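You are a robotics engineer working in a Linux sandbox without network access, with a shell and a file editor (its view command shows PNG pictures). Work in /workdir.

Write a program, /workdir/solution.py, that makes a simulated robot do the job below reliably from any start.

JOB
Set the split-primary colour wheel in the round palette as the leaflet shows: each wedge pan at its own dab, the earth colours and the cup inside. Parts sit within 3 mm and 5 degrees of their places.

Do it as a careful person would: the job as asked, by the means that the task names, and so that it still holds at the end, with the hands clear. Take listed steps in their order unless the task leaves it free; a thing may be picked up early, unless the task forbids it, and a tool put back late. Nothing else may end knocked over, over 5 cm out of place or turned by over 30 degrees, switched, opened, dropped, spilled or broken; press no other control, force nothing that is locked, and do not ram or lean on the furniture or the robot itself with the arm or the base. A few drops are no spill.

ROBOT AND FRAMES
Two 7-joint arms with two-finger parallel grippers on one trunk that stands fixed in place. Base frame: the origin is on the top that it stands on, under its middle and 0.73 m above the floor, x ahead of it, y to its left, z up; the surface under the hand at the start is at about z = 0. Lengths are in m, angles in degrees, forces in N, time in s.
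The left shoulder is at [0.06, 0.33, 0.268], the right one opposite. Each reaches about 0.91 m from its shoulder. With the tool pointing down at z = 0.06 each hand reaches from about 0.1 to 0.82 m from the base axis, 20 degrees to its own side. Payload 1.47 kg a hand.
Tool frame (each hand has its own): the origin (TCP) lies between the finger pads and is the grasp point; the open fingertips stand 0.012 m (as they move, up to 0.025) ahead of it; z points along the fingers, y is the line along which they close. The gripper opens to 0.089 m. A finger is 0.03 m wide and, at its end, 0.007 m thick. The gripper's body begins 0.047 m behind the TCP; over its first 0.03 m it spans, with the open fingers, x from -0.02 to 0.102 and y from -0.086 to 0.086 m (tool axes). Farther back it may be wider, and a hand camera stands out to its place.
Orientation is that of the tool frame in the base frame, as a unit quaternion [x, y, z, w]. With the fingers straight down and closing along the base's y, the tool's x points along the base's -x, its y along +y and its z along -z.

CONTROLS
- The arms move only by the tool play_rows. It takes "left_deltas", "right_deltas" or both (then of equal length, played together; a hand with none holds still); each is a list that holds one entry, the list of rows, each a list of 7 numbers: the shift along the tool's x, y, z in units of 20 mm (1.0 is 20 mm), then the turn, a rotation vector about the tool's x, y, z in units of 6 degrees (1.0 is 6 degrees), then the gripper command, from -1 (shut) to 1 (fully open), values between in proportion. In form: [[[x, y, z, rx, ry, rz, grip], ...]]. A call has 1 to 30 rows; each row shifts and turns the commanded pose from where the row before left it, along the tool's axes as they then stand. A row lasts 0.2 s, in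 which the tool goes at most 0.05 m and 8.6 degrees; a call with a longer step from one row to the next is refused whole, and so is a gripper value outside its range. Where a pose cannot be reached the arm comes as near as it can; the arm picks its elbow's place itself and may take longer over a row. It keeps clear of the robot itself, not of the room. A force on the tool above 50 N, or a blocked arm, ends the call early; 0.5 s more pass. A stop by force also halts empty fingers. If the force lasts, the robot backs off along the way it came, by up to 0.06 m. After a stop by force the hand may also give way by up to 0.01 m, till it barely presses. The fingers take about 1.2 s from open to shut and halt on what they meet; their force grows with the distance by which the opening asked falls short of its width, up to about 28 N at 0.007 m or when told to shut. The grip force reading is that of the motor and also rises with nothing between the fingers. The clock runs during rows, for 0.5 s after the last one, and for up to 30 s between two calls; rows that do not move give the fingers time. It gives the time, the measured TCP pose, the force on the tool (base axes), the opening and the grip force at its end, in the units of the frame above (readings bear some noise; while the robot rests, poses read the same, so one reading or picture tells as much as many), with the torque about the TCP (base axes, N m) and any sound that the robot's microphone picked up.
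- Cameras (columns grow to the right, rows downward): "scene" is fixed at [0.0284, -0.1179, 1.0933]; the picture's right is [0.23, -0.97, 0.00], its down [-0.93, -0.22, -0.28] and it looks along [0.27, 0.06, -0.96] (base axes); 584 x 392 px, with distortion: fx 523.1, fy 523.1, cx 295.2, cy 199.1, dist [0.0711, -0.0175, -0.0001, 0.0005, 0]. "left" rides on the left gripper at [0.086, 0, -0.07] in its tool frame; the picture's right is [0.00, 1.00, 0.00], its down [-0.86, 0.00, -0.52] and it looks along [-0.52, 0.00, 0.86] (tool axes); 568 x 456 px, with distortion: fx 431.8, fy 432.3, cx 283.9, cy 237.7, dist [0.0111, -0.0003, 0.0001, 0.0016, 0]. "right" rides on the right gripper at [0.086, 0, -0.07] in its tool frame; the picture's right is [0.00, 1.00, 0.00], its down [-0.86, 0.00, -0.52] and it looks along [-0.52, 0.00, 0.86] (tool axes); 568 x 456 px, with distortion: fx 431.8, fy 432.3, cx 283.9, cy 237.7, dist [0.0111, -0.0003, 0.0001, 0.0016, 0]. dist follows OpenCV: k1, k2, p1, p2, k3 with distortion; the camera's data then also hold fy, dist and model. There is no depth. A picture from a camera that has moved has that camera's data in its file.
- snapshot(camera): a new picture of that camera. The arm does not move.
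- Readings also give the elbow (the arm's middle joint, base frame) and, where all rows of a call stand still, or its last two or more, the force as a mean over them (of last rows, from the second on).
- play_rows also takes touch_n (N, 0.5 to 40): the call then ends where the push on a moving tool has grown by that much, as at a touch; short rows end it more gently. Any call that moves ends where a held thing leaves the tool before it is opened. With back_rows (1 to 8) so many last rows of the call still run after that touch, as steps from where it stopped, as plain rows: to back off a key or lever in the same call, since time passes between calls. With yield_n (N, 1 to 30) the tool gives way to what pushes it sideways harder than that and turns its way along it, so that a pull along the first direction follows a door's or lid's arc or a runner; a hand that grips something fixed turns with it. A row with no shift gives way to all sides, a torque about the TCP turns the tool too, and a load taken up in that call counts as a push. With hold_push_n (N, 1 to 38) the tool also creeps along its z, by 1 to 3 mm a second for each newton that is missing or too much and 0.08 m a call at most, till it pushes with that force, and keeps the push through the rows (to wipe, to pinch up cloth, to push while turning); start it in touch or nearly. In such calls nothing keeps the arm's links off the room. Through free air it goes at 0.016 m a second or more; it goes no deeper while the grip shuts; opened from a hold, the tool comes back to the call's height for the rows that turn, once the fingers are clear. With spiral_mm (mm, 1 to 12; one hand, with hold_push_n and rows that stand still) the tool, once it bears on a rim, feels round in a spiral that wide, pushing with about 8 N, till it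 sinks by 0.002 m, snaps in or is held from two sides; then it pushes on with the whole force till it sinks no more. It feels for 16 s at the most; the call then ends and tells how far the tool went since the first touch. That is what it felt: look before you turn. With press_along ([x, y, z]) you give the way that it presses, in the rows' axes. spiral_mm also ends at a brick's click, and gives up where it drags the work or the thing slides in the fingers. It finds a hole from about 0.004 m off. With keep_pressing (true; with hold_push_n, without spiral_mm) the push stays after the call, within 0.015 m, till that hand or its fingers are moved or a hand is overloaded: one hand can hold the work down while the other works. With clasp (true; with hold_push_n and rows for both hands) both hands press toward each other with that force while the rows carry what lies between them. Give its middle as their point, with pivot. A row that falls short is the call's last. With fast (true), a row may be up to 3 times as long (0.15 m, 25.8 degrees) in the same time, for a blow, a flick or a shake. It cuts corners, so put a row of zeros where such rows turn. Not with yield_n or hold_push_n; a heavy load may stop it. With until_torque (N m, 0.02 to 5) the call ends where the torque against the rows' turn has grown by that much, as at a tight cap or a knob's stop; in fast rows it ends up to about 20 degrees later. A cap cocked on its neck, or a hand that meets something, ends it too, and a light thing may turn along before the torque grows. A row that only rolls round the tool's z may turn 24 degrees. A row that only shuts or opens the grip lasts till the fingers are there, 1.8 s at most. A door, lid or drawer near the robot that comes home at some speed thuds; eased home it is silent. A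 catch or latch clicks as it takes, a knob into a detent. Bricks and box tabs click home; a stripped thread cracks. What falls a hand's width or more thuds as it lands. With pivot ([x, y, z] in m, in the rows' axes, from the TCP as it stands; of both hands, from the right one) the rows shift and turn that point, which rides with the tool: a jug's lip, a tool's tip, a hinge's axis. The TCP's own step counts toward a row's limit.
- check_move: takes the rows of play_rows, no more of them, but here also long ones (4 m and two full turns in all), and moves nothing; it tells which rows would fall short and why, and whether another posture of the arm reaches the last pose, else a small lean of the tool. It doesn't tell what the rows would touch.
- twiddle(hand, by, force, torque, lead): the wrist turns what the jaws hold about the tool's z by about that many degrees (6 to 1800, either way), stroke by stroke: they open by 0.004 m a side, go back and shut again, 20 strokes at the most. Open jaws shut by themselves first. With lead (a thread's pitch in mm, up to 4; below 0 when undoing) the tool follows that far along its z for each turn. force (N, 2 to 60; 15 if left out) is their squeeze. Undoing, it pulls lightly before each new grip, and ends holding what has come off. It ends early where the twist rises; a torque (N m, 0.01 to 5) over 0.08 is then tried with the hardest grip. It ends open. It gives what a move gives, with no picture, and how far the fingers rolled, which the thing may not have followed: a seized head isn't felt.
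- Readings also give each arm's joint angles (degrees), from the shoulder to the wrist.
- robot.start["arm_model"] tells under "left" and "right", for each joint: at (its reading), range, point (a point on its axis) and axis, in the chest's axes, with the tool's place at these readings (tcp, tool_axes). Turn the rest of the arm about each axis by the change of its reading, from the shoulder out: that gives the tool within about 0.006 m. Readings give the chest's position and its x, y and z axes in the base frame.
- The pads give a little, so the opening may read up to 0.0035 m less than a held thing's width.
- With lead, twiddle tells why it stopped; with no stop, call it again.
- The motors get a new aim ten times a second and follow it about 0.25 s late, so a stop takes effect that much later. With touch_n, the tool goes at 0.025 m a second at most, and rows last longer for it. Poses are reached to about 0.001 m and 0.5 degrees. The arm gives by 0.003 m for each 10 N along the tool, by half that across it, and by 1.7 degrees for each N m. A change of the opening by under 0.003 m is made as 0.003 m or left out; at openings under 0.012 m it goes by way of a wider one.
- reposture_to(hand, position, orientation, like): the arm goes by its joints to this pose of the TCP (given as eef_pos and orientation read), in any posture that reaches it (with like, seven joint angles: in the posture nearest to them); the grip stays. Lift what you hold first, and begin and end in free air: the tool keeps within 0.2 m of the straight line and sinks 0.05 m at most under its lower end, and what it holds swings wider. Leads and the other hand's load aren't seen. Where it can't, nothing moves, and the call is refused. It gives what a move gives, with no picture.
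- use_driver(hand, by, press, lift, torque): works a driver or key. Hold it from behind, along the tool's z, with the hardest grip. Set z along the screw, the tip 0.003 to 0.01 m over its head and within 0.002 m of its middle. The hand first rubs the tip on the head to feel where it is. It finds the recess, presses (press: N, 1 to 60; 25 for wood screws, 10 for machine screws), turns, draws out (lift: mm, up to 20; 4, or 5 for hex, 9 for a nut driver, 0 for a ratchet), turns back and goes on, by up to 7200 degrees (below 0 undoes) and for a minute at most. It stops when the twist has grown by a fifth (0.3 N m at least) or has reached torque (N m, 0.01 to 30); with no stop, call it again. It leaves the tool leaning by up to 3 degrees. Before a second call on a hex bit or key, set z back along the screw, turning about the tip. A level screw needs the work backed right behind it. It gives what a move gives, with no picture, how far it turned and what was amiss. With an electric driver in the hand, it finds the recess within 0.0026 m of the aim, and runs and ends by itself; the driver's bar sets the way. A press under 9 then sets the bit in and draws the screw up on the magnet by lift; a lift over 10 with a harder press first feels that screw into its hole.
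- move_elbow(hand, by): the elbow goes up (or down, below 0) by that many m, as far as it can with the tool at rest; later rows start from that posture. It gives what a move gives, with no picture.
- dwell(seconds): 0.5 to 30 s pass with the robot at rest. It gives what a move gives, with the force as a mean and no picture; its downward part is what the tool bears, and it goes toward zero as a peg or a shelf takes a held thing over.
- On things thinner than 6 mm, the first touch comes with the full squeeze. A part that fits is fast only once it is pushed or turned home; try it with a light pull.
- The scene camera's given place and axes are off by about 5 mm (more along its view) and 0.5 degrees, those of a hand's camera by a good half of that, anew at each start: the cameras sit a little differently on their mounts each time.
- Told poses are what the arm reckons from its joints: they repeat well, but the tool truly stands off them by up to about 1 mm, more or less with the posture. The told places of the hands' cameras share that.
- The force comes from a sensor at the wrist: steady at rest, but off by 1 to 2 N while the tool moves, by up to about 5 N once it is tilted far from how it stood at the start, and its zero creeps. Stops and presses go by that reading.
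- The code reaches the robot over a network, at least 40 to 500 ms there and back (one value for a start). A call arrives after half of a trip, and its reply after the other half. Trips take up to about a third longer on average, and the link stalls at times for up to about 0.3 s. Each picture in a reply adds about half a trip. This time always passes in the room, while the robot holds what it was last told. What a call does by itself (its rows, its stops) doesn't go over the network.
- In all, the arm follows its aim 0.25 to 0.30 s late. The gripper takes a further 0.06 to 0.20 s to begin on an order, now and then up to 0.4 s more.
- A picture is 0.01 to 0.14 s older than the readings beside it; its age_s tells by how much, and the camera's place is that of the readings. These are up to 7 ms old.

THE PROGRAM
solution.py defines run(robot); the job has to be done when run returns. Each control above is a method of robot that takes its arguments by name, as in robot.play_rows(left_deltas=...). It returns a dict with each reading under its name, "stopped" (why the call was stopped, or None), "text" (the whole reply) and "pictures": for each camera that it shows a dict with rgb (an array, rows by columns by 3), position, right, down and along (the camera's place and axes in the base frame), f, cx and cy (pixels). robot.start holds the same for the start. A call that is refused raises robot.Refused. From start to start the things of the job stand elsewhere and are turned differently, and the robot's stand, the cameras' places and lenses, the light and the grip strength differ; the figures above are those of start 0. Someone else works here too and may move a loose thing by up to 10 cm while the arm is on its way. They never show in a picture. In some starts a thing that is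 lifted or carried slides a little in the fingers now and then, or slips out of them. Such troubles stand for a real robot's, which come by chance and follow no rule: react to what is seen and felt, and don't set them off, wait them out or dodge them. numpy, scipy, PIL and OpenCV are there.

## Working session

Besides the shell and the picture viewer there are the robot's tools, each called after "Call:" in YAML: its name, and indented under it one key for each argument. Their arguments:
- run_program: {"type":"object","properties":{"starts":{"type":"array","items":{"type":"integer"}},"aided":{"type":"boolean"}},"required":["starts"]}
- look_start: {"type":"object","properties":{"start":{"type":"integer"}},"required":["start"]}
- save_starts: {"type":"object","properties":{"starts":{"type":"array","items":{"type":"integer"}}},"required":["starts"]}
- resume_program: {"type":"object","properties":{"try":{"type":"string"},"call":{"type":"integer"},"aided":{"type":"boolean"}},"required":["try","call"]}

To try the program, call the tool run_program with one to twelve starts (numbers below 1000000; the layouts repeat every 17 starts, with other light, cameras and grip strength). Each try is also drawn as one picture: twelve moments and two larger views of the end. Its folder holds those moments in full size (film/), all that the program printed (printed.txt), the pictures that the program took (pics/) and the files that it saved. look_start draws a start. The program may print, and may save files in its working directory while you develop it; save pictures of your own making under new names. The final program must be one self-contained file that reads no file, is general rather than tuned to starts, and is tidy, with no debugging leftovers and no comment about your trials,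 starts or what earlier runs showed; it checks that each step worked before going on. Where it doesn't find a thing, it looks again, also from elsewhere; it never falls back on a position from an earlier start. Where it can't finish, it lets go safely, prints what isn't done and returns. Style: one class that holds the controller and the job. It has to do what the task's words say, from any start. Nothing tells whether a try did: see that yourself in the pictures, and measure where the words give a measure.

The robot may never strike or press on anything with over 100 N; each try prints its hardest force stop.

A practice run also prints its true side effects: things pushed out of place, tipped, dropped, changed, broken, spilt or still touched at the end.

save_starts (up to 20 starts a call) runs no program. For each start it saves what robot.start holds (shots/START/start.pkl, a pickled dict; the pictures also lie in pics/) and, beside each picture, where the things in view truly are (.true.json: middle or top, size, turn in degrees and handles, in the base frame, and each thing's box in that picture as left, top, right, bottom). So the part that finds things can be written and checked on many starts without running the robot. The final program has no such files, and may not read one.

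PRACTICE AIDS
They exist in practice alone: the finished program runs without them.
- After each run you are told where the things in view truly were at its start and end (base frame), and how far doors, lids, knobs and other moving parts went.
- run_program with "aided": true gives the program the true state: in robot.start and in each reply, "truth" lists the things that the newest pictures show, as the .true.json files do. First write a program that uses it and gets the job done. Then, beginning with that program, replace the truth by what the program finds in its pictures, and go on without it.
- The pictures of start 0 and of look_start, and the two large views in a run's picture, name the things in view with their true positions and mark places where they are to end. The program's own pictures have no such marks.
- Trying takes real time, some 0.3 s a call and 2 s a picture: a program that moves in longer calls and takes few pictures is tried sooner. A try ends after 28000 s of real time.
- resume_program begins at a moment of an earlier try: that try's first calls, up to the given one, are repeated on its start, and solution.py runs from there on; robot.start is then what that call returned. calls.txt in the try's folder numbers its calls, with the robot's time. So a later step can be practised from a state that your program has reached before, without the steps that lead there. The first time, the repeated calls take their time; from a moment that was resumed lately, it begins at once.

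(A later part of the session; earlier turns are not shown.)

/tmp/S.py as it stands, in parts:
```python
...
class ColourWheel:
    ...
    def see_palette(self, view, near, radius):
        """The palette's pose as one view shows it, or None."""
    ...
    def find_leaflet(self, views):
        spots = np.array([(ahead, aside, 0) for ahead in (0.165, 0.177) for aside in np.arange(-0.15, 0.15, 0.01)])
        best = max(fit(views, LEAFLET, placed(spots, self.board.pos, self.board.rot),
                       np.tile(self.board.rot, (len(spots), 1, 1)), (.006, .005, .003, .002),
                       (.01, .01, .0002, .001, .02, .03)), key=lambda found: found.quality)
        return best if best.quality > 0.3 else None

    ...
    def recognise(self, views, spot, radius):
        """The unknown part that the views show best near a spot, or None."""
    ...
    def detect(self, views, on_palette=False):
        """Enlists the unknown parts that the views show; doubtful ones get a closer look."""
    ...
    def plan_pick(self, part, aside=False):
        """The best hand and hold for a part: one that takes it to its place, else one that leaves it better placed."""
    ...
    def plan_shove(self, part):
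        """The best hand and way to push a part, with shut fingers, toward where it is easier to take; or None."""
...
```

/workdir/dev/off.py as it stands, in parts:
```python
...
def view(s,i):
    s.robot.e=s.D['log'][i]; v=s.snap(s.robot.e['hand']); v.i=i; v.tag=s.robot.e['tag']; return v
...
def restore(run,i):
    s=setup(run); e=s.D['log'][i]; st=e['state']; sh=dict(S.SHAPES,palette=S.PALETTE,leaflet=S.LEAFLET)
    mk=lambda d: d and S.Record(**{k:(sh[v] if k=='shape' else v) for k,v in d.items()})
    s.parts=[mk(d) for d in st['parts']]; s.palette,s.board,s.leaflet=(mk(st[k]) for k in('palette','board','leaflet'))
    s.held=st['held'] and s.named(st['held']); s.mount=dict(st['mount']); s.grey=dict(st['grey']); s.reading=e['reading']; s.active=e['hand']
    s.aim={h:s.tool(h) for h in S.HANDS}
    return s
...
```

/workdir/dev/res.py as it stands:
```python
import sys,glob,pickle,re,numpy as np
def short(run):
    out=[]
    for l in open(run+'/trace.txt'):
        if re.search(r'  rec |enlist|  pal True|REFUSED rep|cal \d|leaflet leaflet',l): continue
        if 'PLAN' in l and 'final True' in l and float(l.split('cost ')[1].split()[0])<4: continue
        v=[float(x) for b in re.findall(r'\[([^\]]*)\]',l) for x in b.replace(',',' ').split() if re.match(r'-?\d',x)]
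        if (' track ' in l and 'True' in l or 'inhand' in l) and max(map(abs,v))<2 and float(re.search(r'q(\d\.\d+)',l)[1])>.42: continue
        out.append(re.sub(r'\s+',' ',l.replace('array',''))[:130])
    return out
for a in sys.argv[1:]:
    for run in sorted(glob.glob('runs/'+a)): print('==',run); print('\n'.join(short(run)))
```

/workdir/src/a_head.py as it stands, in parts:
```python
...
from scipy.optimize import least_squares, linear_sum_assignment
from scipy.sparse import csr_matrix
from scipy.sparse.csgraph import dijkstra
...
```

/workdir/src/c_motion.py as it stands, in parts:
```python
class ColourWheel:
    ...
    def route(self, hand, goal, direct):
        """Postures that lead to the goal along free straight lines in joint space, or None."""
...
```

Call:
run_program:
  starts: [2,8,9,14,15,16,17]
  aided: true

```text
start 2: the program ran to its end; ended at 1505 s after 875 calls; force stops 0; side effects: none; picture: runs/020_start2/film.png
truly, at the start (base frame, m): scarlet wedge pan middle [0.318, 0.22, 0.022], turned 86.0 degrees; gamboge wedge pan middle [0.371, 0.023, 0.022], turned 27.0 degrees; lemon yellow wedge pan middle [0.303, -0.456, 0.022], turned -152.0 degrees; mixed green wedge pan middle [0.214, 0.029, 0.022], turned -176.0 degrees; phthalo blue wedge pan middle [0.417, -0.497, 0.022], turned -17.0 degrees; ultramarine wedge pan middle [0.258, 0.145, 0.022], turned -82.0 degrees; mixed violet wedge pan middle [0.384, -0.331, 0.022], turned 173.0 degrees; permanent rose wedge pan middle [0.151, -0.543, 0.022], turned -20.0 degrees; yellow ochre round pan middle [0.29, 0.055, 0.022], turned -90.0 degrees; red sienna round pan middle [0.204, -0.472, 0.022], turned 174.0 degrees; raw umber round pan middle [0.452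, 0.198, 0.015], turned 90.0 degrees; sap green round pan middle [0.253, -0.554, 0.022], turned -93.0 degrees; indigo round pan middle [0.124, 0.144, 0.015], turned 87.0 degrees; cool grey round pan middle [0.29, -0.345, 0.022], turned -90.0 degrees; steel dipper cup middle [0.395, -0.388, 0.032], turned 23.0 degrees; colour wheel leaflet middle [0.552, -0.164, 0.133], turned -88.0 degrees
truly, at the end (base frame, m): scarlet wedge pan middle [0.38, -0.177, 0.03], turned -110.0 degrees; mixed orange wedge pan middle [0.229, -0.351, 0.022], turned 53.0 degrees; gamboge wedge pan middle [0.371, 0.023, 0.022], turned 27.0 degrees; lemon yellow wedge pan middle [0.291, -0.624, 0.01], turned 140.0 degrees; mixed green wedge pan middle [0.214, 0.029, 0.022], turned -176.0 degrees; phthalo blue wedge pan middle [0.417, -0.497, 0.022], turned -17.0 degrees; ultramarine wedge pan middle [0.258, 0.145, 0.022], turned -83.0 degrees; mixed violet wedge pan middle [0.384, -0.331, 0.022], turned 173.0 degrees; permanent rose wedge pan middle [0.379, -0.112, 0.03], turned -70.0 degrees; yellow ochre round pan middle [0.333, -0.169, 0.03], turned -135.0 degrees; red sienna round pan middle [0.291, -0.194, 0.03], turned 145.0 degrees; raw umber round pan middle [0.248, -0.169, 0.03], turned 140.0 degrees; indigo round pan middle [0.29, -0.096, 0.03], turned 166.0 degrees; cool grey round pan middle [0.332, -0.121, 0.03], turned -61.0 degrees; steel dipper cup middle [0.291, -0.145, 0.04], turned 23.0 degrees
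Stopped: the lemon yellow would not go into its place
Not done: lemon yellow, gamboge, phthalo blue, ultramarine, mixed violet, mixed green, mixed orange

pics 151 cpu 137

start 8: the program ran to its end; ended at 780 s after 503 calls; force stops 0; side effects: none; picture: runs/020_start8/film.png
truly, at the start (base frame, m): scarlet wedge pan middle [0.328, 0.356, 0.022], turned 36.0 degrees; mixed orange wedge pan middle [0.279, -0.228, 0.022], turned -17.0 degrees; gamboge wedge pan middle [0.413, 0.139, 0.022], turned -155.0 degrees; lemon yellow wedge pan middle [0.34, -0.333, 0.022], turned 178.0 degrees; mixed green wedge pan middle [0.26, 0.142, 0.022], turned 174.0 degrees; phthalo blue wedge pan middle [0.388, -0.461, 0.022], turned 41.0 degrees; ultramarine wedge pan middle [0.314, 0.235, 0.022], turned 145.0 degrees; mixed violet wedge pan middle [0.432, -0.245, 0.022], turned 0.0 degrees; permanent rose wedge pan middle [0.191, -0.428, 0.019], turned 113.0 degrees; yellow ochre round pan middle [0.34, 0.155, 0.022], turned -90.0 degrees; red sienna round pan middle [0.214, -0.339, 0.022], turned -95.0 degrees; raw umber round pan middle [0.492, 0.219, 0.016], turned -163.0 degrees; sap green round pan middle [0.32, -0.387, 0.022], turned -35.0 degrees; indigo round pan middle [0.217, 0.213, 0.022], turned -78.0 degrees; cool grey round pan middle [0.354, -0.218, 0.022], turned 139.0 degrees; steel dipper cup middle [0.479, -0.369, 0.032], turned 81.0 degrees
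truly, at the end (base frame, m): scarlet wedge pan middle [0.429, -0.078, 0.03], turned -110.0 degrees; mixed orange wedge pan middle [0.388, -0.127, 0.03], turned -150.0 degrees; gamboge wedge pan middle [0.324, -0.138, 0.03], turned 170.0 degrees; lemon yellow wedge pan middle [0.268, -0.106, 0.03], turned 130.0 degrees; mixed green wedge pan middle [0.246, -0.045, 0.03], turned 90.0 degrees; phthalo blue wedge pan middle [0.268, 0.015, 0.03], turned 50.0 degrees; ultramarine wedge pan middle [0.324, 0.048, 0.03], turned 10.0 degrees; mixed violet wedge pan middle [0.388, 0.037, 0.03], turned -30.0 degrees; permanent rose wedge pan middle [0.429, -0.013, 0.03], turned -70.0 degrees; yellow ochre round pan middle [0.382, -0.069, 0.03], turned -92.0 degrees; red sienna round pan middle [0.34, -0.094, 0.03], turned -6.0 degrees; raw umber round pan middle [0.298, -0.069, 0.03], turned 51.0 degrees; sap green round pan middle [0.298, -0.021, 0.03], turned -23.0 degrees; indigo round pan middle [0.34, 0.003, 0.03], turned -11.0 degrees; cool grey round pan middle [0.382, -0.021, 0.03], turned 125.0 degrees; steel dipper cup middle [0.34, -0.045, 0.04], turned 113.0 degrees
The colour wheel is set.

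pics 85 cpu 65

start 9: the program ran to its end; ended at 665 s after 456 calls; force stops 0; side effects: none; picture: runs/020_start9/film.png
truly, at the start (base frame, m): scarlet wedge pan middle [0.34, 0.331, 0.022], turned 173.0 degrees; mixed orange wedge pan middle [0.276, -0.226, 0.022], turned -51.0 degrees; gamboge wedge pan middle [0.432, 0.155, 0.022], turned 169.0 degrees; lemon yellow wedge pan middle [0.34, -0.333, 0.022], turned 178.0 degrees; phthalo blue wedge pan middle [0.411, -0.47, 0.022], turned 149.0 degrees; ultramarine wedge pan middle [0.34, 0.243, 0.022], turned -3.0 degrees; mixed violet wedge pan middle [0.432, -0.245, 0.022], turned 0.0 degrees; permanent rose wedge pan middle [0.313, -0.47, 0.022], turned -80.0 degrees; yellow ochre round pan middle [0.339, 0.174, 0.022], turned -45.0 degrees; red sienna round pan middle [0.217, -0.313, 0.022], turned -125.0 degrees; raw umber round pan middle [0.416, 0.21, 0.022], turned 19.0 degrees; sap green round pan middle [0.354, -0.392, 0.022], turned -27.0 degrees; cool grey round pan middle [0.34, -0.245, 0.022], turned -90.0 degrees; steel dipper cup middle [0.47, -0.341, 0.032], turned -72.0 degrees; round palette middle [0.34, -0.045, 0.02], turned -90.0 degrees; colour wheel board middle [0.34, -0.045, 0.006], turned -90.0 degrees
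truly, at the end (base frame, m): scarlet wedge pan middle [0.429, -0.078, 0.03], turned -110.0 degrees; mixed orange wedge pan middle [0.387, -0.127, 0.03], turned -150.0 degrees; gamboge wedge pan middle [0.324, -0.139, 0.03], turned 170.0 degrees; lemon yellow wedge pan middle [0.268, -0.106, 0.03], turned 130.0 degrees; mixed green wedge pan middle [0.245, -0.045, 0.03], turned 90.0 degrees; phthalo blue wedge pan middle [0.267, 0.015, 0.03], turned 50.0 degrees; ultramarine wedge pan middle [0.324, 0.048, 0.03], turned 10.0 degrees; mixed violet wedge pan middle [0.387, 0.036, 0.03], turned -30.0 degrees; permanent rose wedge pan middle [0.428, -0.013, 0.03], turned -70.0 degrees; yellow ochre round pan middle [0.382, -0.07, 0.03], turned -44.0 degrees; red sienna round pan middle [0.34, -0.093, 0.03], turned -21.0 degrees; raw umber round pan middle [0.298, -0.069, 0.03], turned 0.0 degrees; sap green round pan middle [0.297, -0.021, 0.03], turned 19.0 degrees; indigo round pan middle [0.34, 0.003, 0.03], turned 15.0 degrees; cool grey round pan middle [0.382, -0.021, 0.03], turned -45.0 degrees; steel dipper cup middle [0.339, -0.045, 0.04], turned -42.0 degrees
The colour wheel is set.

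pics 73 cpu 54

start 14: the program ran to its end; ended at 789 s after 495 calls; force stops 0; side effects: none; picture: runs/020_start14/film.png
truly, at the start (base frame, m): scarlet wedge pan middle [0.358, 0.304, 0.022], turned 159.0 degrees; mixed orange wedge pan middle [0.248, -0.245, 0.022], turned 8.0 degrees; gamboge wedge pan middle [0.432, 0.155, 0.022], turned 169.0 degrees; lemon yellow wedge pan middle [0.34, -0.333, 0.022], turned 178.0 degrees; mixed green wedge pan middle [0.233, 0.148, 0.022], turned 43.0 degrees; phthalo blue wedge pan middle [0.494, -0.398, 0.015], turned 90.0 degrees; ultramarine wedge pan middle [0.34, 0.243, 0.022], turned -3.0 degrees; mixed violet wedge pan middle [0.432, -0.245, 0.022], turned 0.0 degrees; permanent rose wedge pan middle [0.246, -0.439, 0.022], turned -31.0 degrees; yellow ochre round pan middle [0.34, 0.155, 0.022], turned -90.0 degrees; red sienna round pan middle [0.267, -0.373, 0.022], turned 104.0 degrees; raw umber round pan middle [0.432, 0.243, 0.022], turned -90.0 degrees; sap green round pan middle [0.33, -0.391, 0.022], turned -99.0 degrees; indigo round pan middle [0.149, 0.22, 0.01], turned 143.0 degrees; cool grey round pan middle [0.351, -0.214, 0.022], turned -129.0 degrees; steel dipper cup middle [0.415, -0.347, 0.032], turned -35.0 degrees
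truly, at the end (base frame, m): scarlet wedge pan middle [0.429, -0.077, 0.03], turned -110.0 degrees; mixed orange wedge pan middle [0.388, -0.127, 0.03], turned -150.0 degrees; gamboge wedge pan middle [0.324, -0.139, 0.03], turned 170.0 degrees; lemon yellow wedge pan middle [0.268, -0.105, 0.03], turned 130.0 degrees; mixed green wedge pan middle [0.246, -0.046, 0.03], turned 90.0 degrees; phthalo blue wedge pan middle [0.268, 0.016, 0.03], turned 50.0 degrees; ultramarine wedge pan middle [0.323, 0.047, 0.03], turned 10.0 degrees; mixed violet wedge pan middle [0.388, 0.037, 0.03], turned -30.0 degrees; permanent rose wedge pan middle [0.429, -0.012, 0.03], turned -70.0 degrees; yellow ochre round pan middle [0.382, -0.07, 0.03], turned -88.0 degrees; red sienna round pan middle [0.34, -0.095, 0.03], turned 178.0 degrees; raw umber round pan middle [0.298, -0.07, 0.03], turned -91.0 degrees; sap green round pan middle [0.298, -0.021, 0.03], turned 20.0 degrees; indigo round pan middle [0.34, 0.003, 0.03], turned -154.0 degrees; cool grey round pan middle [0.382, -0.021, 0.03], turned -129.0 degrees; steel dipper cup middle [0.34, -0.045, 0.04], turned -34.0 degrees
The colour wheel is set.

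pics 79 cpu 57

start 15: the program did not end by itself; ended at 106 s after 62 calls; force stops 0; side effects: none; picture: runs/020_start15/film.png
truly, at the start (base frame, m): scarlet wedge pan middle [0.374, 0.433, 0.022], turned 31.0 degrees; mixed orange wedge pan middle [0.263, -0.125, 0.022], turned -151.0 degrees; gamboge wedge pan middle [0.432, 0.255, 0.022], turned 169.0 degrees; lemon yellow wedge pan middle [0.368, -0.209, 0.022], turned 92.0 degrees; mixed green wedge pan middle [0.221, 0.23, 0.022], turned -43.0 degrees; phthalo blue wedge pan middle [0.404, -0.322, 0.022], turned 150.0 degrees; ultramarine wedge pan middle [0.374, 0.331, 0.022], turned 88.0 degrees; mixed violet wedge pan middle [0.432, -0.145, 0.022], turned 0.0 degrees; permanent rose wedge pan middle [0.201, -0.253, 0.022], turned 8.0 degrees; yellow ochre round pan middle [0.357, 0.224, 0.022], turned -31.0 degrees; red sienna round pan middle [0.266, -0.199, 0.022], turned -173.0 degrees; raw umber round pan middle [0.462, 0.327, 0.022], turned 7.0 degrees; sap green round pan middle [0.315, -0.342, 0.022], turned -87.0 degrees; cool grey round pan middle [0.36, -0.116, 0.022], turned 176.0 degrees; steel dipper cup middle [0.471, -0.205, 0.032], turned -57.0 degrees; colour wheel leaflet middle [0.604, 0.046, 0.133], turned -90.0 degrees
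truly, at the end (base frame, m): scarlet wedge pan middle [0.374, 0.433, 0.022], turned 31.0 degrees; mixed orange wedge pan middle [0.263, -0.125, 0.022], turned -151.0 degrees; gamboge wedge pan middle [0.432, 0.255, 0.022], turned 169.0 degrees; lemon yellow wedge pan middle [0.368, -0.209, 0.022], turned 92.0 degrees; phthalo blue wedge pan middle [0.404, -0.322, 0.022], turned 150.0 degrees; ultramarine wedge pan middle [0.374, 0.331, 0.022], turned 88.0 degrees; mixed violet wedge pan middle [0.432, -0.145, 0.022], turned 0.0 degrees; permanent rose wedge pan middle [0.201, -0.253, 0.022], turned 8.0 degrees; yellow ochre round pan middle [0.357, 0.224, 0.022], turned -31.0 degrees; red sienna round pan middle [0.266, -0.199, 0.022], turned -173.0 degrees; raw umber round pan middle [0.462, 0.327, 0.022], turned 7.0 degrees; sap green round pan middle [0.315, -0.342, 0.022], turned -87.0 degrees; cool grey round pan middle [0.36, -0.116, 0.022], turned 176.0 degrees; steel dipper cup middle [0.471, -0.205, 0.032], turned -57.0 degrees

start 16: the program ran to its end; ended at 719 s after 451 calls; force stops 0; side effects: none; picture: runs/020_start16/film.png
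truly, at the start (base frame, m): scarlet wedge pan middle [0.286, 0.359, 0.022], turned 145.0 degrees; mixed orange wedge pan middle [0.236, -0.274, 0.022], turned 47.0 degrees; gamboge wedge pan middle [0.382, 0.155, 0.022], turned 169.0 degrees; lemon yellow wedge pan middle [0.304, -0.356, 0.022], turned 15.0 degrees; mixed green wedge pan middle [0.194, 0.139, 0.022], turned 54.0 degrees; phthalo blue wedge pan middle [0.356, -0.46, 0.022], turned 148.0 degrees; ultramarine wedge pan middle [0.33, 0.25, 0.022], turned -71.0 degrees; mixed violet wedge pan middle [0.382, -0.245, 0.022], turned 0.0 degrees; permanent rose wedge pan middle [0.221, -0.49, 0.015], turned 176.0 degrees; yellow ochre round pan middle [0.283, 0.136, 0.022], turned 144.0 degrees; red sienna round pan middle [0.207, -0.399, 0.022], turned -87.0 degrees; raw umber round pan middle [0.398, 0.273, 0.022], turned -67.0 degrees; sap green round pan middle [0.29, -0.421, 0.022], turned -90.0 degrees; indigo round pan middle [0.215, 0.291, 0.022], turned -64.0 degrees; cool grey round pan middle [0.285, -0.208, 0.022], turned 176.0 degrees; steel dipper cup middle [0.413, -0.36, 0.032], turned 11.0 degrees
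truly, at the end (base frame, m): scarlet wedge pan middle [0.379, -0.077, 0.03], turned -110.0 degrees; mixed orange wedge pan middle [0.338, -0.126, 0.03], turned -150.0 degrees; gamboge wedge pan middle [0.273, -0.138, 0.03], turned 170.0 degrees; lemon yellow wedge pan middle [0.218, -0.105, 0.03], turned 130.0 degrees; mixed green wedge pan middle [0.195, -0.045, 0.03], turned 90.0 degrees; phthalo blue wedge pan middle [0.217, 0.015, 0.03], turned 50.0 degrees; ultramarine wedge pan middle [0.273, 0.048, 0.03], turned 10.0 degrees; mixed violet wedge pan middle [0.338, 0.037, 0.03], turned -30.0 degrees; permanent rose wedge pan middle [0.379, -0.012, 0.03], turned -70.0 degrees; yellow ochre round pan middle [0.332, -0.069, 0.03], turned 152.0 degrees; red sienna round pan middle [0.29, -0.093, 0.03], turned 138.0 degrees; raw umber round pan middle [0.248, -0.069, 0.03], turned -171.0 degrees; sap green round pan middle [0.247, -0.02, 0.03], turned 58.0 degrees; indigo round pan middle [0.29, 0.004, 0.03], turned 95.0 degrees; cool grey round pan middle [0.332, -0.02, 0.03], turned 175.0 degrees; steel dipper cup middle [0.29, -0.044, 0.04], turned 13.0 degrees
The colour wheel is set.

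pics 72 cpu 53

start 17: the program did not end by itself; ended at 94 s after 61 calls; force stops 0; side effects: none; picture: runs/020_start17/film.png
truly, at the start (base frame, m): scarlet wedge pan middle [0.308, 0.327, 0.022], turned -118.0 degrees; mixed orange wedge pan middle [0.214, -0.239, 0.022], turned -82.0 degrees; gamboge wedge pan middle [0.452, 0.162, 0.022], turned -71.0 degrees; lemon yellow wedge pan middle [0.34, -0.333, 0.022], turned 178.0 degrees; mixed green wedge pan middle [0.245, 0.19, 0.022], turned -112.0 degrees; phthalo blue wedge pan middle [0.416, -0.49, 0.015], turned -179.0 degrees; ultramarine wedge pan middle [0.34, 0.227, 0.022], turned -52.0 degrees; mixed violet wedge pan middle [0.459, -0.236, 0.022], turned -63.0 degrees; permanent rose wedge pan middle [0.309, -0.467, 0.022], turned -171.0 degrees; yellow ochre round pan middle [0.34, 0.155, 0.022], turned -90.0 degrees; red sienna round pan middle [0.175, -0.333, 0.015], turned 95.0 degrees; raw umber round pan middle [0.437, 0.293, 0.022], turned 67.0 degrees; sap green round pan middle [0.34, -0.383, 0.022], turned -111.0 degrees; indigo round pan middle [0.181, 0.238, 0.01], turned -116.0 degrees; cool grey round pan middle [0.39, -0.208, 0.022], turned 148.0 degrees; steel dipper cup middle [0.435, -0.363, 0.032], turned -90.0 degrees
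truly, at the end (base frame, m): scarlet wedge pan middle [0.308, 0.327, 0.022], turned -118.0 degrees; mixed orange wedge pan middle [0.214, -0.239, 0.022], turned -82.0 degrees; gamboge wedge pan middle [0.452, 0.162, 0.022], turned -71.0 degrees; lemon yellow wedge pan middle [0.34, -0.333, 0.022], turned 178.0 degrees; mixed green wedge pan middle [0.245, 0.19, 0.022], turned -112.0 degrees; phthalo blue wedge pan middle [0.416, -0.49, 0.015], turned -179.0 degrees; ultramarine wedge pan middle [0.34, 0.227, 0.022], turned -52.0 degrees; mixed violet wedge pan middle [0.459, -0.236, 0.022], turned -63.0 degrees; permanent rose wedge pan middle [0.309, -0.467, 0.022], turned -171.0 degrees; yellow ochre round pan middle [0.34, 0.155, 0.022], turned -90.0 degrees; red sienna round pan middle [0.175, -0.333, 0.015], turned 95.0 degrees; raw umber round pan middle [0.437, 0.293, 0.022], turned 67.0 degrees; sap green round pan middle [0.34, -0.383, 0.022], turned -111.0 degrees; indigo round pan middle [0.181, 0.238, 0.01], turned -116.0 degrees; cool grey round pan middle [0.39, -0.208, 0.022], turned 148.0 degrees; steel dipper cup middle [0.435, -0.363, 0.032], turned -90.0 degrees
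```

```bash
cd /workdir; ls runs/020_start15 runs/020_start17; cat runs/020_start15/printed.txt; tail -5 runs/020_start15/trace.txt; tail -5 runs/020_start17/trace.txt; tail -3 runs/020_start15/calls.txt; dmesg 2>/dev/null | tail; free -m; cat /sys/fs/cgroup/memory.events /sys/fs/cgroup/memory.max /sys/fs/cgroup/memory.peak 2>/dev/null; df -h /workdir /tmp; ps aux --sort=-rss | head -5 | cut -c1-200
```

```text
runs/020_start15:
calls.txt
film
film.png
pics
printed.txt
solution.py
trace.txt

runs/020_start17:
calls.txt
film
film.png
pics
printed.txt
solution.py
trace.txt
 106 #17   enlist indigo 5
 106 #17   rec [ 475. -192.] wedge [ 431.1 -145.8   22. ] t0.0 q0.81 s232 c[108.  37. 134.]
 106 #17   enlist mixed violet 6
 106 #17   rec [359. 228.] pan [356.  223.3  22. ] t0.0 q0.79 s119 c[194. 144.  58.]
 106 #17   enlist yellow ochre 7
  56 #9 cal 6 [340.1 -45.1  27. ] -0.04 [ 1.9  0.4  6.3  1.  -2.2  5.9]
  94 #17 cal 6 [339.4 -45.8  27. ] 0.07 [ 1.  -3.2 -3.2 -4.3  2.9 -9.2]
  94 #17 leaflet leaflet [518.2 -36.3   0.1] t0.4 q0.67 s34 cNone
  94 #17   rec [184. 249.] pan [181.1 237.7  10. ] t0.0 q0.70 s99 c[41. 49. 85.]
  94 #17   enlist indigo 1
60 100.9 s dwell
61 101.1 s snapshot
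62 105.9 s reposture_to
               total        used        free      shared  buff/cache   available
Mem:            3984         339        3563          13         302        3645
Swap:              0           0           0
Filesystem      Size  Used Avail Use% Mounted on
/dev/vda        252G  3.2G   79G   4% /
/dev/vda        252G  3.2G   79G   4% /
USER       PID %CPU %MEM    VSZ   RSS TTY      STAT START   TIME COMMAND
root         1  0.3  0.3  66568 14208 ?        S<Ll 07:59   0:53 /process_api --firecracker-init --addr 0.0.0.0:2024 --max-ws-buffer-size 32768 --block-local-connections --log-vsock-port 5002 --contro
agent     4465  0.0  0.1   7112  4216 ?        R    12:27   0:00 ps aux --sort=-rss
agent      449  0.0  0.0   6208  3432 ?        Ss   07:59   0:00 bash /dev/fd/3
```

```bash
cd /workdir; python dev/res.py 020_start2 | head -70; python dev/chk.py 020_start8 020_start9 020_start14 020_start16
```

```text
== runs/020_start2
 179 #27 PLAN raw umber 88.8 left final False cost 12.4 w 0.030 open 0.046 tooltilt 29 up [0. 0. 1.] cpu 0.3 
 210 #28 spot (([491.5, 201.3, 29.3]), 60.0, ([ 41., 20., 0., 127., -64., 71., 146.])) 
 223 #28 forget raw umber set_down 
 274 #34 PLAN red sienna 0.0 right final False cost 11.8 w 0.030 open 0.046 tooltilt 15 up [0. 0. 1.] cpu 4.3 
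 296 #35 spot (([ 201.4, -658. , 31.6]), 15.0, ([-68., 1., 0., 136., 4., 58., 9.])) 
 308 #35 forget red sienna set_down 
 373 #43 inhand q0.35 free 0.43 d0.3 [0. 0. 0.] [0. 0. 0.] 0.0295 
 412 #47 PLAN indigo 91.6 left final False cost 13.1 w 0.030 open 0.046 tooltilt 32 up [0. 0. 1.] cpu 0.3 
 429 #47 NEAR reposture_to 242 left gap 0.019 [137.4, -52.8, -30.1, 176.5, -52.3, 79.5, -38.8] 
 438 #48 NEAR play_rows 249 left gap 0.014 [136.4, -53.7, -29.7, 176.9, -52.4, 79.2, -39.7] 
 440 #48 spot (([393.3, 137.1, 41. ]), 60.0, ([ 7., 27., 0., 115., 39., 88., -153.])) 
 454 #48 forget indigo set_down 
 520 #55 forget sap green pick 
 520 #55 NO PICK sap green 0.0456 
 656 #70 PLAN lemon yellow 0.0 right final False cost 11.9 w 0.031 open 0.047 tooltilt 15 up [0. 0. 1.] cpu 1.6 
 674 #71 spot (([ 286.4, -624. , 32. ]), 15.0, ([-56., -11., 0., 154., 25., 31., 103.])) 
 684 #71 forget lemon yellow set_down 
 702 #74 PLAN lemon yellow 0.0 right final False cost 11.9 w 0.031 open 0.047 tooltilt 15 up [0. 0. 1.] cpu 1.5 
 719 #75 spot (([ 295. , -624. , 32.1]), 15.0, ([-46., 1., 0., 137., -13., 54., -37.])) 
 730 #75 forget lemon yellow set_down 
 747 #78 PLAN lemon yellow 0.0 right final False cost 11.8 w 0.031 open 0.047 tooltilt 15 up [0. 0. 1.] cpu 1.6 
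 763 #79 spot (([ 294.4, -625.3, 32.5]), 15.0, ([-48., 3., 0., 134., -8., 57., -23.])) 
 773 #79 forget lemon yellow set_down 
 788 #82 PLAN lemon yellow 0.0 right final False cost 11.9 w 0.031 open 0.047 tooltilt 15 up [0. 0. 1.] cpu 1.6 
 804 #83 spot (([ 287.1, -622.7, 32.4]), 15.0, ([-54., -13., 0., 158., 21., 24., -52.])) 
 814 #83 forget lemon yellow set_down 
 829 #86 PLAN lemon yellow 0.0 right final False cost 11.8 w 0.031 open 0.047 tooltilt 15 up [0. 0. 1.] cpu 1.6 
 844 #87 spot (([ 294.6, -625.4, 32.3]), 15.0, ([-48., 3., 0., 134., -8., 57., -23.])) 
 854 #87 forget lemon yellow set_down 
 869 #90 PLAN lemon yellow 0.0 right final False cost 11.9 w 0.031 open 0.047 tooltilt 15 up [0. 0. 1.] cpu 1.5 
 885 #91 spot (([ 287. , -622.6, 32.1]), 15.0, ([-54., -13., 0., 158., 21., 24., -52.])) 
 895 #91 forget lemon yellow set_down 
 910 #94 PLAN lemon yellow 0.0 right final False cost 11.8 w 0.031 open 0.047 tooltilt 15 up [0. 0. 1.] cpu 1.7 
 926 #95 spot (([ 294.5, -625.3, 32.3]), 15.0, ([-48., 3., 0., 134., -8., 57., -23.])) 
 935 #95 forget lemon yellow set_down 
 951 #98 PLAN lemon yellow 0.0 right final False cost 11.8 w 0.031 open 0.047 tooltilt 0 up [0. 0. 1.] cpu 1.5 
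 966 #99 spot (([ 290.7, -624. , 28.1]), 0.0, ([-52., -6., 0., 147., -0., 39., 148.])) 
 975 #99 forget lemon yellow set_down 
 990 #102 PLAN lemon yellow 0.0 right final False cost 11.9 w 0.031 open 0.047 tooltilt 15 up [0. 0. 1.] cpu 1.4 
1006 #103 spot (([ 287.1, -622.7, 32.2]), 15.0, ([-54., -13., 0., 158., 21., 24., -52.])) 
1017 #103 forget lemon yellow set_down 
1033 #106 PLAN lemon yellow 0.0 right final False cost 11.8 w 0.031 open 0.047 tooltilt 0 up [0. 0. 1.] cpu 1.5 
1049 #107 spot (([ 290.5, -623.9, 28.8]), 0.0, ([-52., -6., 0., 147., -0., 39., 148.])) 
1060 #107 forget lemon yellow set_down 
1078 #110 PLAN lemon yellow 0.0 right final False cost 11.8 w 0.031 open 0.047 tooltilt 15 up [0. 0. 1.] cpu 1.4 
1094 #111 spot (([ 294.6, -625.4, 32.1]), 15.0, ([-48., 3., 0., 134., -8., 57., -23.])) 
1105 #111 forget lemon yellow set_down 
1122 #114 PLAN lemon yellow 0.0 right final False cost 11.8 w 0.031 open 0.047 tooltilt 15 up [0. 0. 1.] cpu 1.7 
1138 #115 spot (([ 294.5, -625.4, 32.5]), 15.0, ([-48., 3., 0., 134., -8., 57., -23.])) 
1148 #115 forget lemon yellow set_down 
1164 #118 PLAN lemon yellow 0.0 right final False cost 11.8 w 0.031 open 0.047 tooltilt 15 up [0. 0. 1.] cpu 1.5 
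1180 #119 spot (([ 287.3, -622.7, 31.7]), 15.0, ([-54., -13., 0., 158., 21., 24., 128.])) 
1189 #119 forget lemon yellow set_down 
1208 #122 PLAN lemon yellow 0.0 right final False cost 11.8 w 0.031 open 0.047 tooltilt 15 up [0. 0. 1.] cpu 1.5 
1225 #123 spot (([ 294.6, -625.4, 32.2]), 15.0, ([-48., 3., 0., 134., -8., 57., -23.])) 
1234 #123 forget lemon yellow set_down 
1249 #126 PLAN lemon yellow 0.0 right final False cost 11.8 w 0.031 open 0.047 tooltilt 15 up [0. 0. 1.] cpu 1.4 
1264 #127 spot (([ 287.2, -622.7, 32. ]), 15.0, ([-54., -13., 0., 158., 21., 24., 128.])) 
1274 #127 forget lemon yellow set_down 
1292 #130 PLAN lemon yellow 0.0 right final False cost 11.9 w 0.031 open 0.047 tooltilt 15 up [0. 0. 1.] cpu 1.5 
1308 #131 spot (([ 287.4, -622.8, 32.6]), 15.0, ([-54., -13., 0., 158., 21., 24., 128.])) 
1317 #131 forget lemon yellow set_down 
1336 #134 PLAN lemon yellow 0.0 right final False cost 11.8 w 0.031 open 0.047 tooltilt 15 up [0. 0. 1.] cpu 1.5 
1352 #135 spot (([ 294.6, -625.4, 32. ]), 15.0, ([-48., 3., 0., 134., -8., 57., -23.])) 
1362 #135 forget lemon yellow set_down 
1379 #138 PLAN lemon yellow 0.0 right final False cost 11.8 w 0.031 open 0.047 tooltilt 15 up [0. 0. 1.] cpu 1.6 
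1394 #139 spot (([ 294.7, -625.4, 32.1]), 15.0, ([-48., 3., 0., 134., -8., 57., -22.])) 
1403 #139 forget lemon yellow set_down 
1420 #142 PLAN lemon yellow 0.0 right final False cost 11.8 w 0.031 open 0.047 tooltilt 15 up [0. 0. 1.] cpu 1.4 
runs/020_start8 False [ 0.34  -0.045] xy z yaw tilt [1. 0. 0. 0.] min gap 0.070
runs/020_start9 True [ 0.34  -0.045] xy z yaw tilt [1. 0. 0. 0.] min gap 0.051
runs/020_start14 False [ 0.34  -0.045] xy z yaw tilt [1.2 0.  0.  0. ] min gap 0.054
runs/020_start16 False [ 0.29  -0.045] xy z yaw tilt [1.1 0.  0.  0. ] min gap 0.080
```

```bash
cd /workdir; sed -n '/^def project/,/^def ways_to_hold/p' src/b_vision.py; python -c "import cv2; print(cv2.__version__)"
```

```text
def project(view, points):
    pixels = (points - view.pos) @ view.rot @ view.lens.T
    return pixels[..., :2] / np.maximum(pixels[..., 2:], 1e-3)


def sample(image, pixels):
    """The image's values at an array of pixels with two leading axes."""
    return cv2.remap(image, pixels.astype(np.float32), None, cv2.INTER_LINEAR)


def from_above(view, image, corner, step, size):
    """The image laid on a level plane, from a corner on; rows go along x and columns along y."""
    plane = view.lens @ view.rot.T @ np.c_[step * Y, step * X, corner - view.pos]
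    return cv2.warpPerspective(image, plane, size[::-1], flags=cv2.INTER_LINEAR | cv2.WARP_INVERSE_MAP)


def hide(view, solids):
    """The view without what these convex solids, given by their corners, cover."""
    clear = view.clear.copy()
    for corners in solids:
        corners = corners[(corners - view.pos) @ view.rot[:, 2] > 0.02]
        if len(corners):
            cv2.fillConvexPoly(clear, cv2.convexHull(project(view, corners).round().astype(np.int32)), 0)
    return Record(**{**vars(view), "clear": clear})


def hull(part, spare):
    return placed(part.shape.corners + spare * unit(part.shape.corners), part.pos, part.rot)


def visible_edges(shape, pos, rot, eye):
    """The edge samples that an eye sees, for a batch of poses. The face that looks up more is the brighter one."""
    edges = shape.edges
    faces, kind = edges[:, 6:12].reshape(-1, 2, 3), edges[:, 13]
    rays = unit((eye - pos)[:, None] @ rot - edges[:, :3])
    seen = np.einsum("kna,nfa->knf", rays, faces) > np.where(kind == BORDER, 0.25, 0)[:, None]
    owner, index = np.nonzero(seen.any(2) & ~(seen.all(2) & (kind == SMOOTH)))
    light = np.where(seen[owner, index], np.einsum("ma,mfa->mf", rot[owner, 2], faces[index]), -2)
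    signed = (light.max(1) - np.maximum(light.min(1), 0) > 0.45) & (shape.kind != "cup") | (kind[index] == BORDER)
    along = edges[index, 3:6] * (1 - 2 * light.argmax(1))[:, None]
    return Record(owner=owner, signed=signed, kind=kind[index], along=np.einsum("mab,mb->ma", rot[owner], along),
                  points=np.einsum("mab,mb->ma", rot[owner], edges[index, :3]) + pos[owner],
                  weight=edges[index, 12] * length(np.cross(along, rays[owner, index])) * np.where(signed, 1, 0.5))


def match(view, shape, pos, rot, reach):
    """Looks across each visible edge sample for the edge in the picture: how far off it is (m) and how distinct."""
    found = visible_edges(shape, pos, rot, view.pos)
    pixels = project(view, found.points)
    along = unit(project(view, found.points + 1e-4 * found.along) - pixels)
    across = along[:, ::-1] * (-1, 1)
    rays = (found.points - view.pos) @ view.rot
    found.pixel = np.maximum(rays[:, 2], 0.02) / view.lens[0, 0]
    span = 1 + reach / found.pixel.mean()
    steps = np.arange(-int(span) - 3, int(span) + 4)
    line = pixels[:, None] + steps[:, None] * across[:, None]
    du, dv = sample(view.du, line), sample(view.dv, line)
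    fall, stray = (-(du * way[:, :1, None] + dv * way[:, 1:, None]) for way in np.float32([across, along]))
    fall = length(np.where(found.signed[:, None, None], fall.clip(0), fall))
    contrast = (fall[:, 3:-3] - (fall[:, :-6] + fall[:, 6:]) / 2).clip(0) / (sample(view.grain, line)[:, 3:-3] + 1e-6)
    merit = (contrast / (contrast + 1) * (1 - length(stray) / (fall + 1e-6))[:, 3:-3].clip(0)
             * (fall[:, 3:-3] >= fall[:, 2:-4]) * (fall[:, 3:-3] > fall[:, 4:-2]))
    best, rows = (merit * np.exp(-0.4 * (steps[3:-3] / span) ** 2)).argmax(1), np.arange(len(pixels))
    before, peak, after = (fall[rows, best + k] for k in (2, 3, 4))
    fraction = (0.5 * (after - before) / np.maximum(2 * peak - before - after, 1e-6)).clip(-1, 1)
    found.offset = (steps[best + 3] + fraction) * found.pixel
    found.merit = merit[rows, best]
    found.weight = found.weight * sample(view.clear, line)[:, 2:-2].min(1)
    found.normal = np.c_[across, -(across * rays[:, :2]).sum(1) / np.maximum(rays[:, 2], 0.02)] @ view.rot.T
    return found


def fit(views, shape, pos, rot, reaches=(.004, .003, .002, .0015, .001), spread=(.01, .01, .01, .3, .3, .3),
        axes=np.eye(3)):
    """Moves a batch of poses till the shape's edges lie on the pictures' edges; spread tells how sure they are."""
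    home, count = (pos, rot), len(pos)
    stiffness = np.kron(np.eye(2), axes) / np.square(spread) @ np.kron(np.eye(2), axes.T)
    for reach in reaches:
        found = [vars(match(view, shape, pos, rot, reach)) for view in views]
        found = Record(**{key: np.concatenate([one[key] for one in found]) for key in found[0]})
        member = 1.0 * (found.owner == np.arange(count)[:, None])
        rates = np.c_[found.normal, np.cross(found.points - pos[found.owner], found.normal)]
        products = (rates[:, :, None] * rates[:, None]).reshape(-1, 36)
        pull = np.c_[home[0] - pos, between(rot, home[1])] @ stiffness
        trust = found.merit ** 2 * found.weight * np.where(found.signed, 1, 0.4) / 0.004 / found.pixel ** 2
        miss, scale = found.offset, 0.5 * found.pixel + 0.25 * reach
        for slack in (3, 1.5, 1, 1):
            weight = member * trust / (1 + (miss / scale / slack) ** 2) ** 2
            information = (weight @ products).reshape(-1, 6, 6) + stiffness
            step = np.linalg.solve(information, (weight @ (rates * found.offset[:, None]) + pull)[..., None])[..., 0]
            miss = found.offset - (rates * step[found.owner]).sum(1)
        pos, rot = pos + step[:, :3], turn(step[:, 3:]) @ rot
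    support = found.merit / (1 + (miss / scale / 2) ** 4)
    weight = found.weight[:, None] * np.c_[np.ones(len(miss)), (unit(found.normal * (1, 1, 0)) @ circle(1, 16).T) ** 6]
    seen = member @ weight
    share = member @ (support[:, None] * weight) / (seen + 0.003)
    quality = (share[:, 0] + share.min(1)) / 2
    return [Record(shape=shape, pos=pos[k], rot=rot[k], quality=quality[k], seen=seen[k, 0],
                   score=(quality[k] - 0.25) * seen[k, 0] / len(views)) for k in range(count)]


def refit(views, thing, **options):
    return fit(views, thing.shape, thing.pos[None], thing.rot[None], **options)[0]


def slopes_from_above(view, corner, step, size):
    """On a level plane: the bearing in which the picture darkens, how distinctly, and where it is clear."""
    image = cv2.GaussianBlur(from_above(view, view.rgb, corner, step, size), (0, 0), 0.6)
    dx, dy = (-cv2.Sobel(image, -1, k, 1 - k, scale=1 / 8) for k in (0, 1))
    channel = (dx ** 2 + dy ** 2).argmax(2)[..., None]
    dx, dy = (np.take_along_axis(slope, channel, 2)[..., 0] for slope in (dx, dy))
    power = dx ** 2 + dy ** 2
    clear = cv2.erode(from_above(view, view.clear, corner, step, size), np.ones((5, 5)))
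    grain = from_above(view, view.grain, corner, step, size)
    return np.arctan2(dy, dx), clear * power / (power + 2 * grain ** 2 + 1e-6), clear


def search(views, spot, floors, shapes, radius=0.02):
    """Fits of the given shapes to whatever lies near a spot, resting at one of the given heights; best first."""
    half, slide = int(1000 * radius) + 80, 2 * int(500 * radius)
    corner = np.r_[spot[:2] - half / 1000, np.mean(floors) + 0.02]
    windows = []
    for view in views:
        bearing, strength, clear = slopes_from_above(view, corner, 0.001, (2 * half + 1,) * 2)
        maps = np.array([cv2.GaussianBlur(cv2.dilate(strength * np.cos(bearing - k * np.pi / 8).clip(0) ** 8,
                                                     np.ones((3, 3))), (0, 0), 1.2) for k in range(16)])
        maps = (np.concatenate([np.maximum(maps, np.roll(maps, 8, 0)) - 0.1, maps]) - 0.25) * clear
        windows.append(np.lib.stride_tricks.sliding_window_view(maps, (2 * slide + 1,) * 2, (1, 2))[..., ::2, ::2])
    fits = []
    for shape in shapes:
        rot, tilts = np.tile(shape.attitudes, (len(floors), 1, 1)), np.tile(shape.tilts, len(floors))
        heights = np.repeat(floors, len(shape.tilts)) - (rot[:, 2] @ shape.corners.T).min(1)
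        pos = spot * (1, 1, 0) + heights[:, None] * Z
        votes = 0
        for view, window in zip(views, windows):
            seen = visible_edges(shape, pos, rot, view.pos)
            rays = seen.points - view.pos
            cell = ((view.pos + rays * (corner[2] - view.pos[2]) / rays[:, 2:] - corner)[:, :2] * 1000 - slide).round()
            dark = np.cross(rays, seen.along)
            channel = (np.arctan2(dark[:, 1], dark[:, 0]) * 8 / np.pi).round() % 16 + 16 * seen.signed
            keys = np.ravel_multi_index(np.c_[channel, cell].astype(int).T, window.shape[:3], "clip")
            keys, column = np.unique(keys, return_inverse=True)
            votes = votes + (csr_matrix((seen.weight.astype(np.float32), (seen.owner, column)), (len(pos), len(keys)))
                             @ window[np.unravel_index(keys, window.shape[:3])].reshape(len(keys), -1))
        pos[:, :2] += (2 * np.c_[np.divmod(votes.argmax(1), slide + 1)] - slide) / 1000
        order = np.argsort(-votes.max(1))
        picks = np.unique(np.concatenate([order[:3]] + [order[tilts[order] == tilt][:3] for tilt in (0, 90, 180)]))
        fits += fit(views, shape, pos[picks], rot[picks])
    for found in fits:
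        found.score += paint_evidence(views, found)
    return sorted(fits, key=lambda found: -found.score)


def face_colour(view, part, end=1):
    """The colour of a part's top (or bottom) against the board's grey, and how squarely the view shows that face."""
    pixels = project(view, placed(part.shape.paint * (1, 1, end), part.pos, part.rot))[None]
    clear = sample(view.clear, pixels)[0] > 0
    if clear.mean() < 0.5:
        return np.ones(3), 0
    colour = (np.median(sample(view.rgb, pixels)[0, clear], 0) + 2) / view.grey
    return colour, max(0, end * unit(view.pos - part.pos) @ part.rot[:, 2] - 0.15)


def paint_evidence(views, part):
    """Speaks for a pose that has paint on the pan's top, and against one that has it on its bottom."""
    if part.shape.kind == "cup":
        return 0
    total = 0
    for view in views:
        for end, least in ((1, -0.3 if part.shape.is_round else -1), (-1, 0)):
            colour, facing = face_colour(view, part, end)
            total += end * np.sqrt(facing) * np.clip((0.58 - colour.min() / colour.max()) / 0.12, least, 1)
    return total / len(views) * (0.02 if part.shape.is_round else 0.04)


def find_disc(view, near, radius):
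    """Where a view shows the palette's bright outline best within some distance of a point, and how well."""
    step, ring = 0.002, int(PALETTE_RADIUS / 0.002) + 3
    half = int(radius / step) + ring
    corner = np.r_[near[:2] - half * step, PALETTE_TOP]
    bearing, strength, _ = slopes_from_above(view, corner, step, (2 * half + 1,) * 2)
    offsets = np.mgrid[-ring:ring + 1, -ring:ring + 1]
    band = np.exp(-0.5 * (np.hypot(*offsets) - PALETTE_RADIUS / step) ** 2)
    kernels = band / band.sum() * offsets * step / PALETTE_RADIUS
    votes = sum(cv2.filter2D(strength * part(bearing), -1, kernel)
                for part, kernel in zip((np.cos, np.sin), kernels))[ring:-ring, ring:-ring]
    return votes.max(), corner + step * np.r_[np.add(np.unravel_index(votes.argmax(), votes.shape), ring), 0]


def tint(colour):
    """A colour without its brightness."""
    colour = np.asarray(colour, float) + 8
    return colour / colour.sum(-1, keepdims=True) - 1 / 3


def paint_of(views, part):
    """The paint's colour in percent of the board's grey, as if it faced up; None if no view shows it."""
    colours, facing = map(np.array, zip(*(face_colour(view, part) for view in views)))
    if facing.max() < 0.1:
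        return None
    return 100 * np.average(colours, 0, facing ** 2) / (SIDE_LIGHT + (1 - SIDE_LIGHT) * part.rot[2, 2])


def colour_miss(seen, wanted):
    """How unlike two colours are; hue counts most, since light and glare change the rest."""
    depth = tint(seen) @ unit(tint(wanted))
    return ((length(tint(seen)) ** 2 - depth ** 2) / 0.025 ** 2 + (depth - length(tint(wanted))) ** 2 / 0.07 ** 2
            + np.log(np.sum(seen) / np.sum(wanted)) ** 2 / 0.35 ** 2)


def painted_end(views, part):
    """Which end (1 or -1) of a round pan on its side holds the paint; the glossy bottom mirrors the bench."""
    paints, votes = [colour for kind, _, colour in STEPS.values() if kind == "pan"], 0
    for view in views:
        for end in (1, -1):
            colour, facing = face_colour(view, part, end)
            bare, *painted = (colour_miss(100 * colour / SIDE_LIGHT, wanted) for wanted in [BARE] + paints)
            votes += end * facing * np.clip(bare - min(painted), -3, 10)
    return 1 if votes >= 0 else -1


def dab_votes(view, centre):
    """For each whole degree that the palette may be turned by, how well its dabs fit the view."""
    pixels = project(view, centre + circle(DAB_RING, 360))[None]
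    seen, clear = tint(sample(view.rgb, pixels)[0]), sample(view.clear, pixels)[0]
    wanted = np.zeros((360, 3))
    for kind, bearing, colour in STEPS.values():
        if kind == "wedge":
            wanted[bearing - 8:bearing + 9] = unit(tint(colour))
    seen = (seen - np.median(seen[clear > 0], 0)) * clear[:, None]
    seen /= length(seen)[:, None] + 0.08
    return np.array([(np.roll(wanted, degrees, 0) * seen).sum() for degrees in range(360)])


def corner_map(views, corner, step, size):
    """On a level plane, how strongly the views show edges of more than one direction: where things may lie."""
    total, count = 0, 0.3
    for view in views:
        bearing, strength, clear = slopes_from_above(view, corner, step, size)
        every, *aligned = (cv2.GaussianBlur(strength ** 3 * part, (0, 0), 0.012 / step)
                           for part in (1, np.cos(2 * bearing), np.sin(2 * bearing)))
        total, count = total + (every - np.hypot(*aligned)) * clear, count + clear
    return total / count


def ways_to_hold(shape):
4.12.0
```

```bash
cd /workdir; python - < /tmp/t.py; env | grep -i -E "thread|PYTHONPATH" | cut -c1-200
```

```text
123
315
1160 16
1160
1160
```

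```bash
cd /workdir; cat > /tmp/e.py <<'E'
from dev.ed import *
sub("""            votes = votes + (csr_matrix((seen.weight.astype(np.float32), (seen.owner, column)), (len(pos), len(keys)))
                             @ window[np.unravel_index(keys, window.shape[:3])].reshape(len(keys), -1))
""", """            weights = csc_matrix((seen.weight.astype(np.float32), (seen.owner, column)), (len(pos), len(keys)))
            for k in range(0, len(keys), 2000):
                patches = window[np.unravel_index(keys[k:k + 2000], window.shape[:3])]
                votes += weights[:, k:k + 2000] @ patches.reshape(len(patches), -1)
""")
sub("import csr_matrix", "import csc_matrix")
E
python /tmp/e.py; cat > dev/mem.py <<'E'
from dev.off import *
import resource,tracemalloc
rss=lambda: resource.getrusage(resource.RUSAGE_SELF).ru_maxrss//1024
print(rss()); s=restore('020_start16',18); s.parts=[]; print(rss()); tracemalloc.start(); peak={}
def watch(o,n):
    f=getattr(o,n)
    def g(*a,**k):
        tracemalloc.reset_peak(); b=tracemalloc.get_traced_memory()[0]; t=time.time(); r=f(*a,**k); p=peak.setdefault(n,[0,0]); p[0]=max(p[0],(tracemalloc.get_traced_memory()[1]-b)>>20); p[1]+=time.time()-t; return r
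    setattr(o,n,g)
for n in 'search','corner_map': watch(S,n)
for n in 'plan_pick','plan_shove','find_leaflet','see_palette','route': watch(s,n)
V=[view(s,i) for i in range(18)]; print(rss())
s.inspect=lambda *a:None
s.detect(V,True); print(rss(),len(s.parts),sum(p.quality for p in s.parts))
s.find_leaflet(V); s.see_palette(V[3],s.palette.pos,.45); s.recognise(V,s.palette.pos+.11*S.X,.04)
p=s.plan_pick(s.parts[0]); s.route(p.hand,p.joints,True); print(rss())
s.plan_shove(s.parts[0]); print(rss(),peak)
E
python dev/mem.py
```

```text
91
123
316
473 16 12.020327692132357
634
634 {'corner_map': [20, 0.3701322078704834], 'search': [166, 12.773144006729126], 'find_leaflet': [252, 1.5775055885314941], 'see_palette': [19, 0.07126998901367188], 'plan_pick': [59, 1.99509596824646], 'route': [11, 0.055277347564697266], 'plan_shove': [64, 0.8970460891723633]}
```

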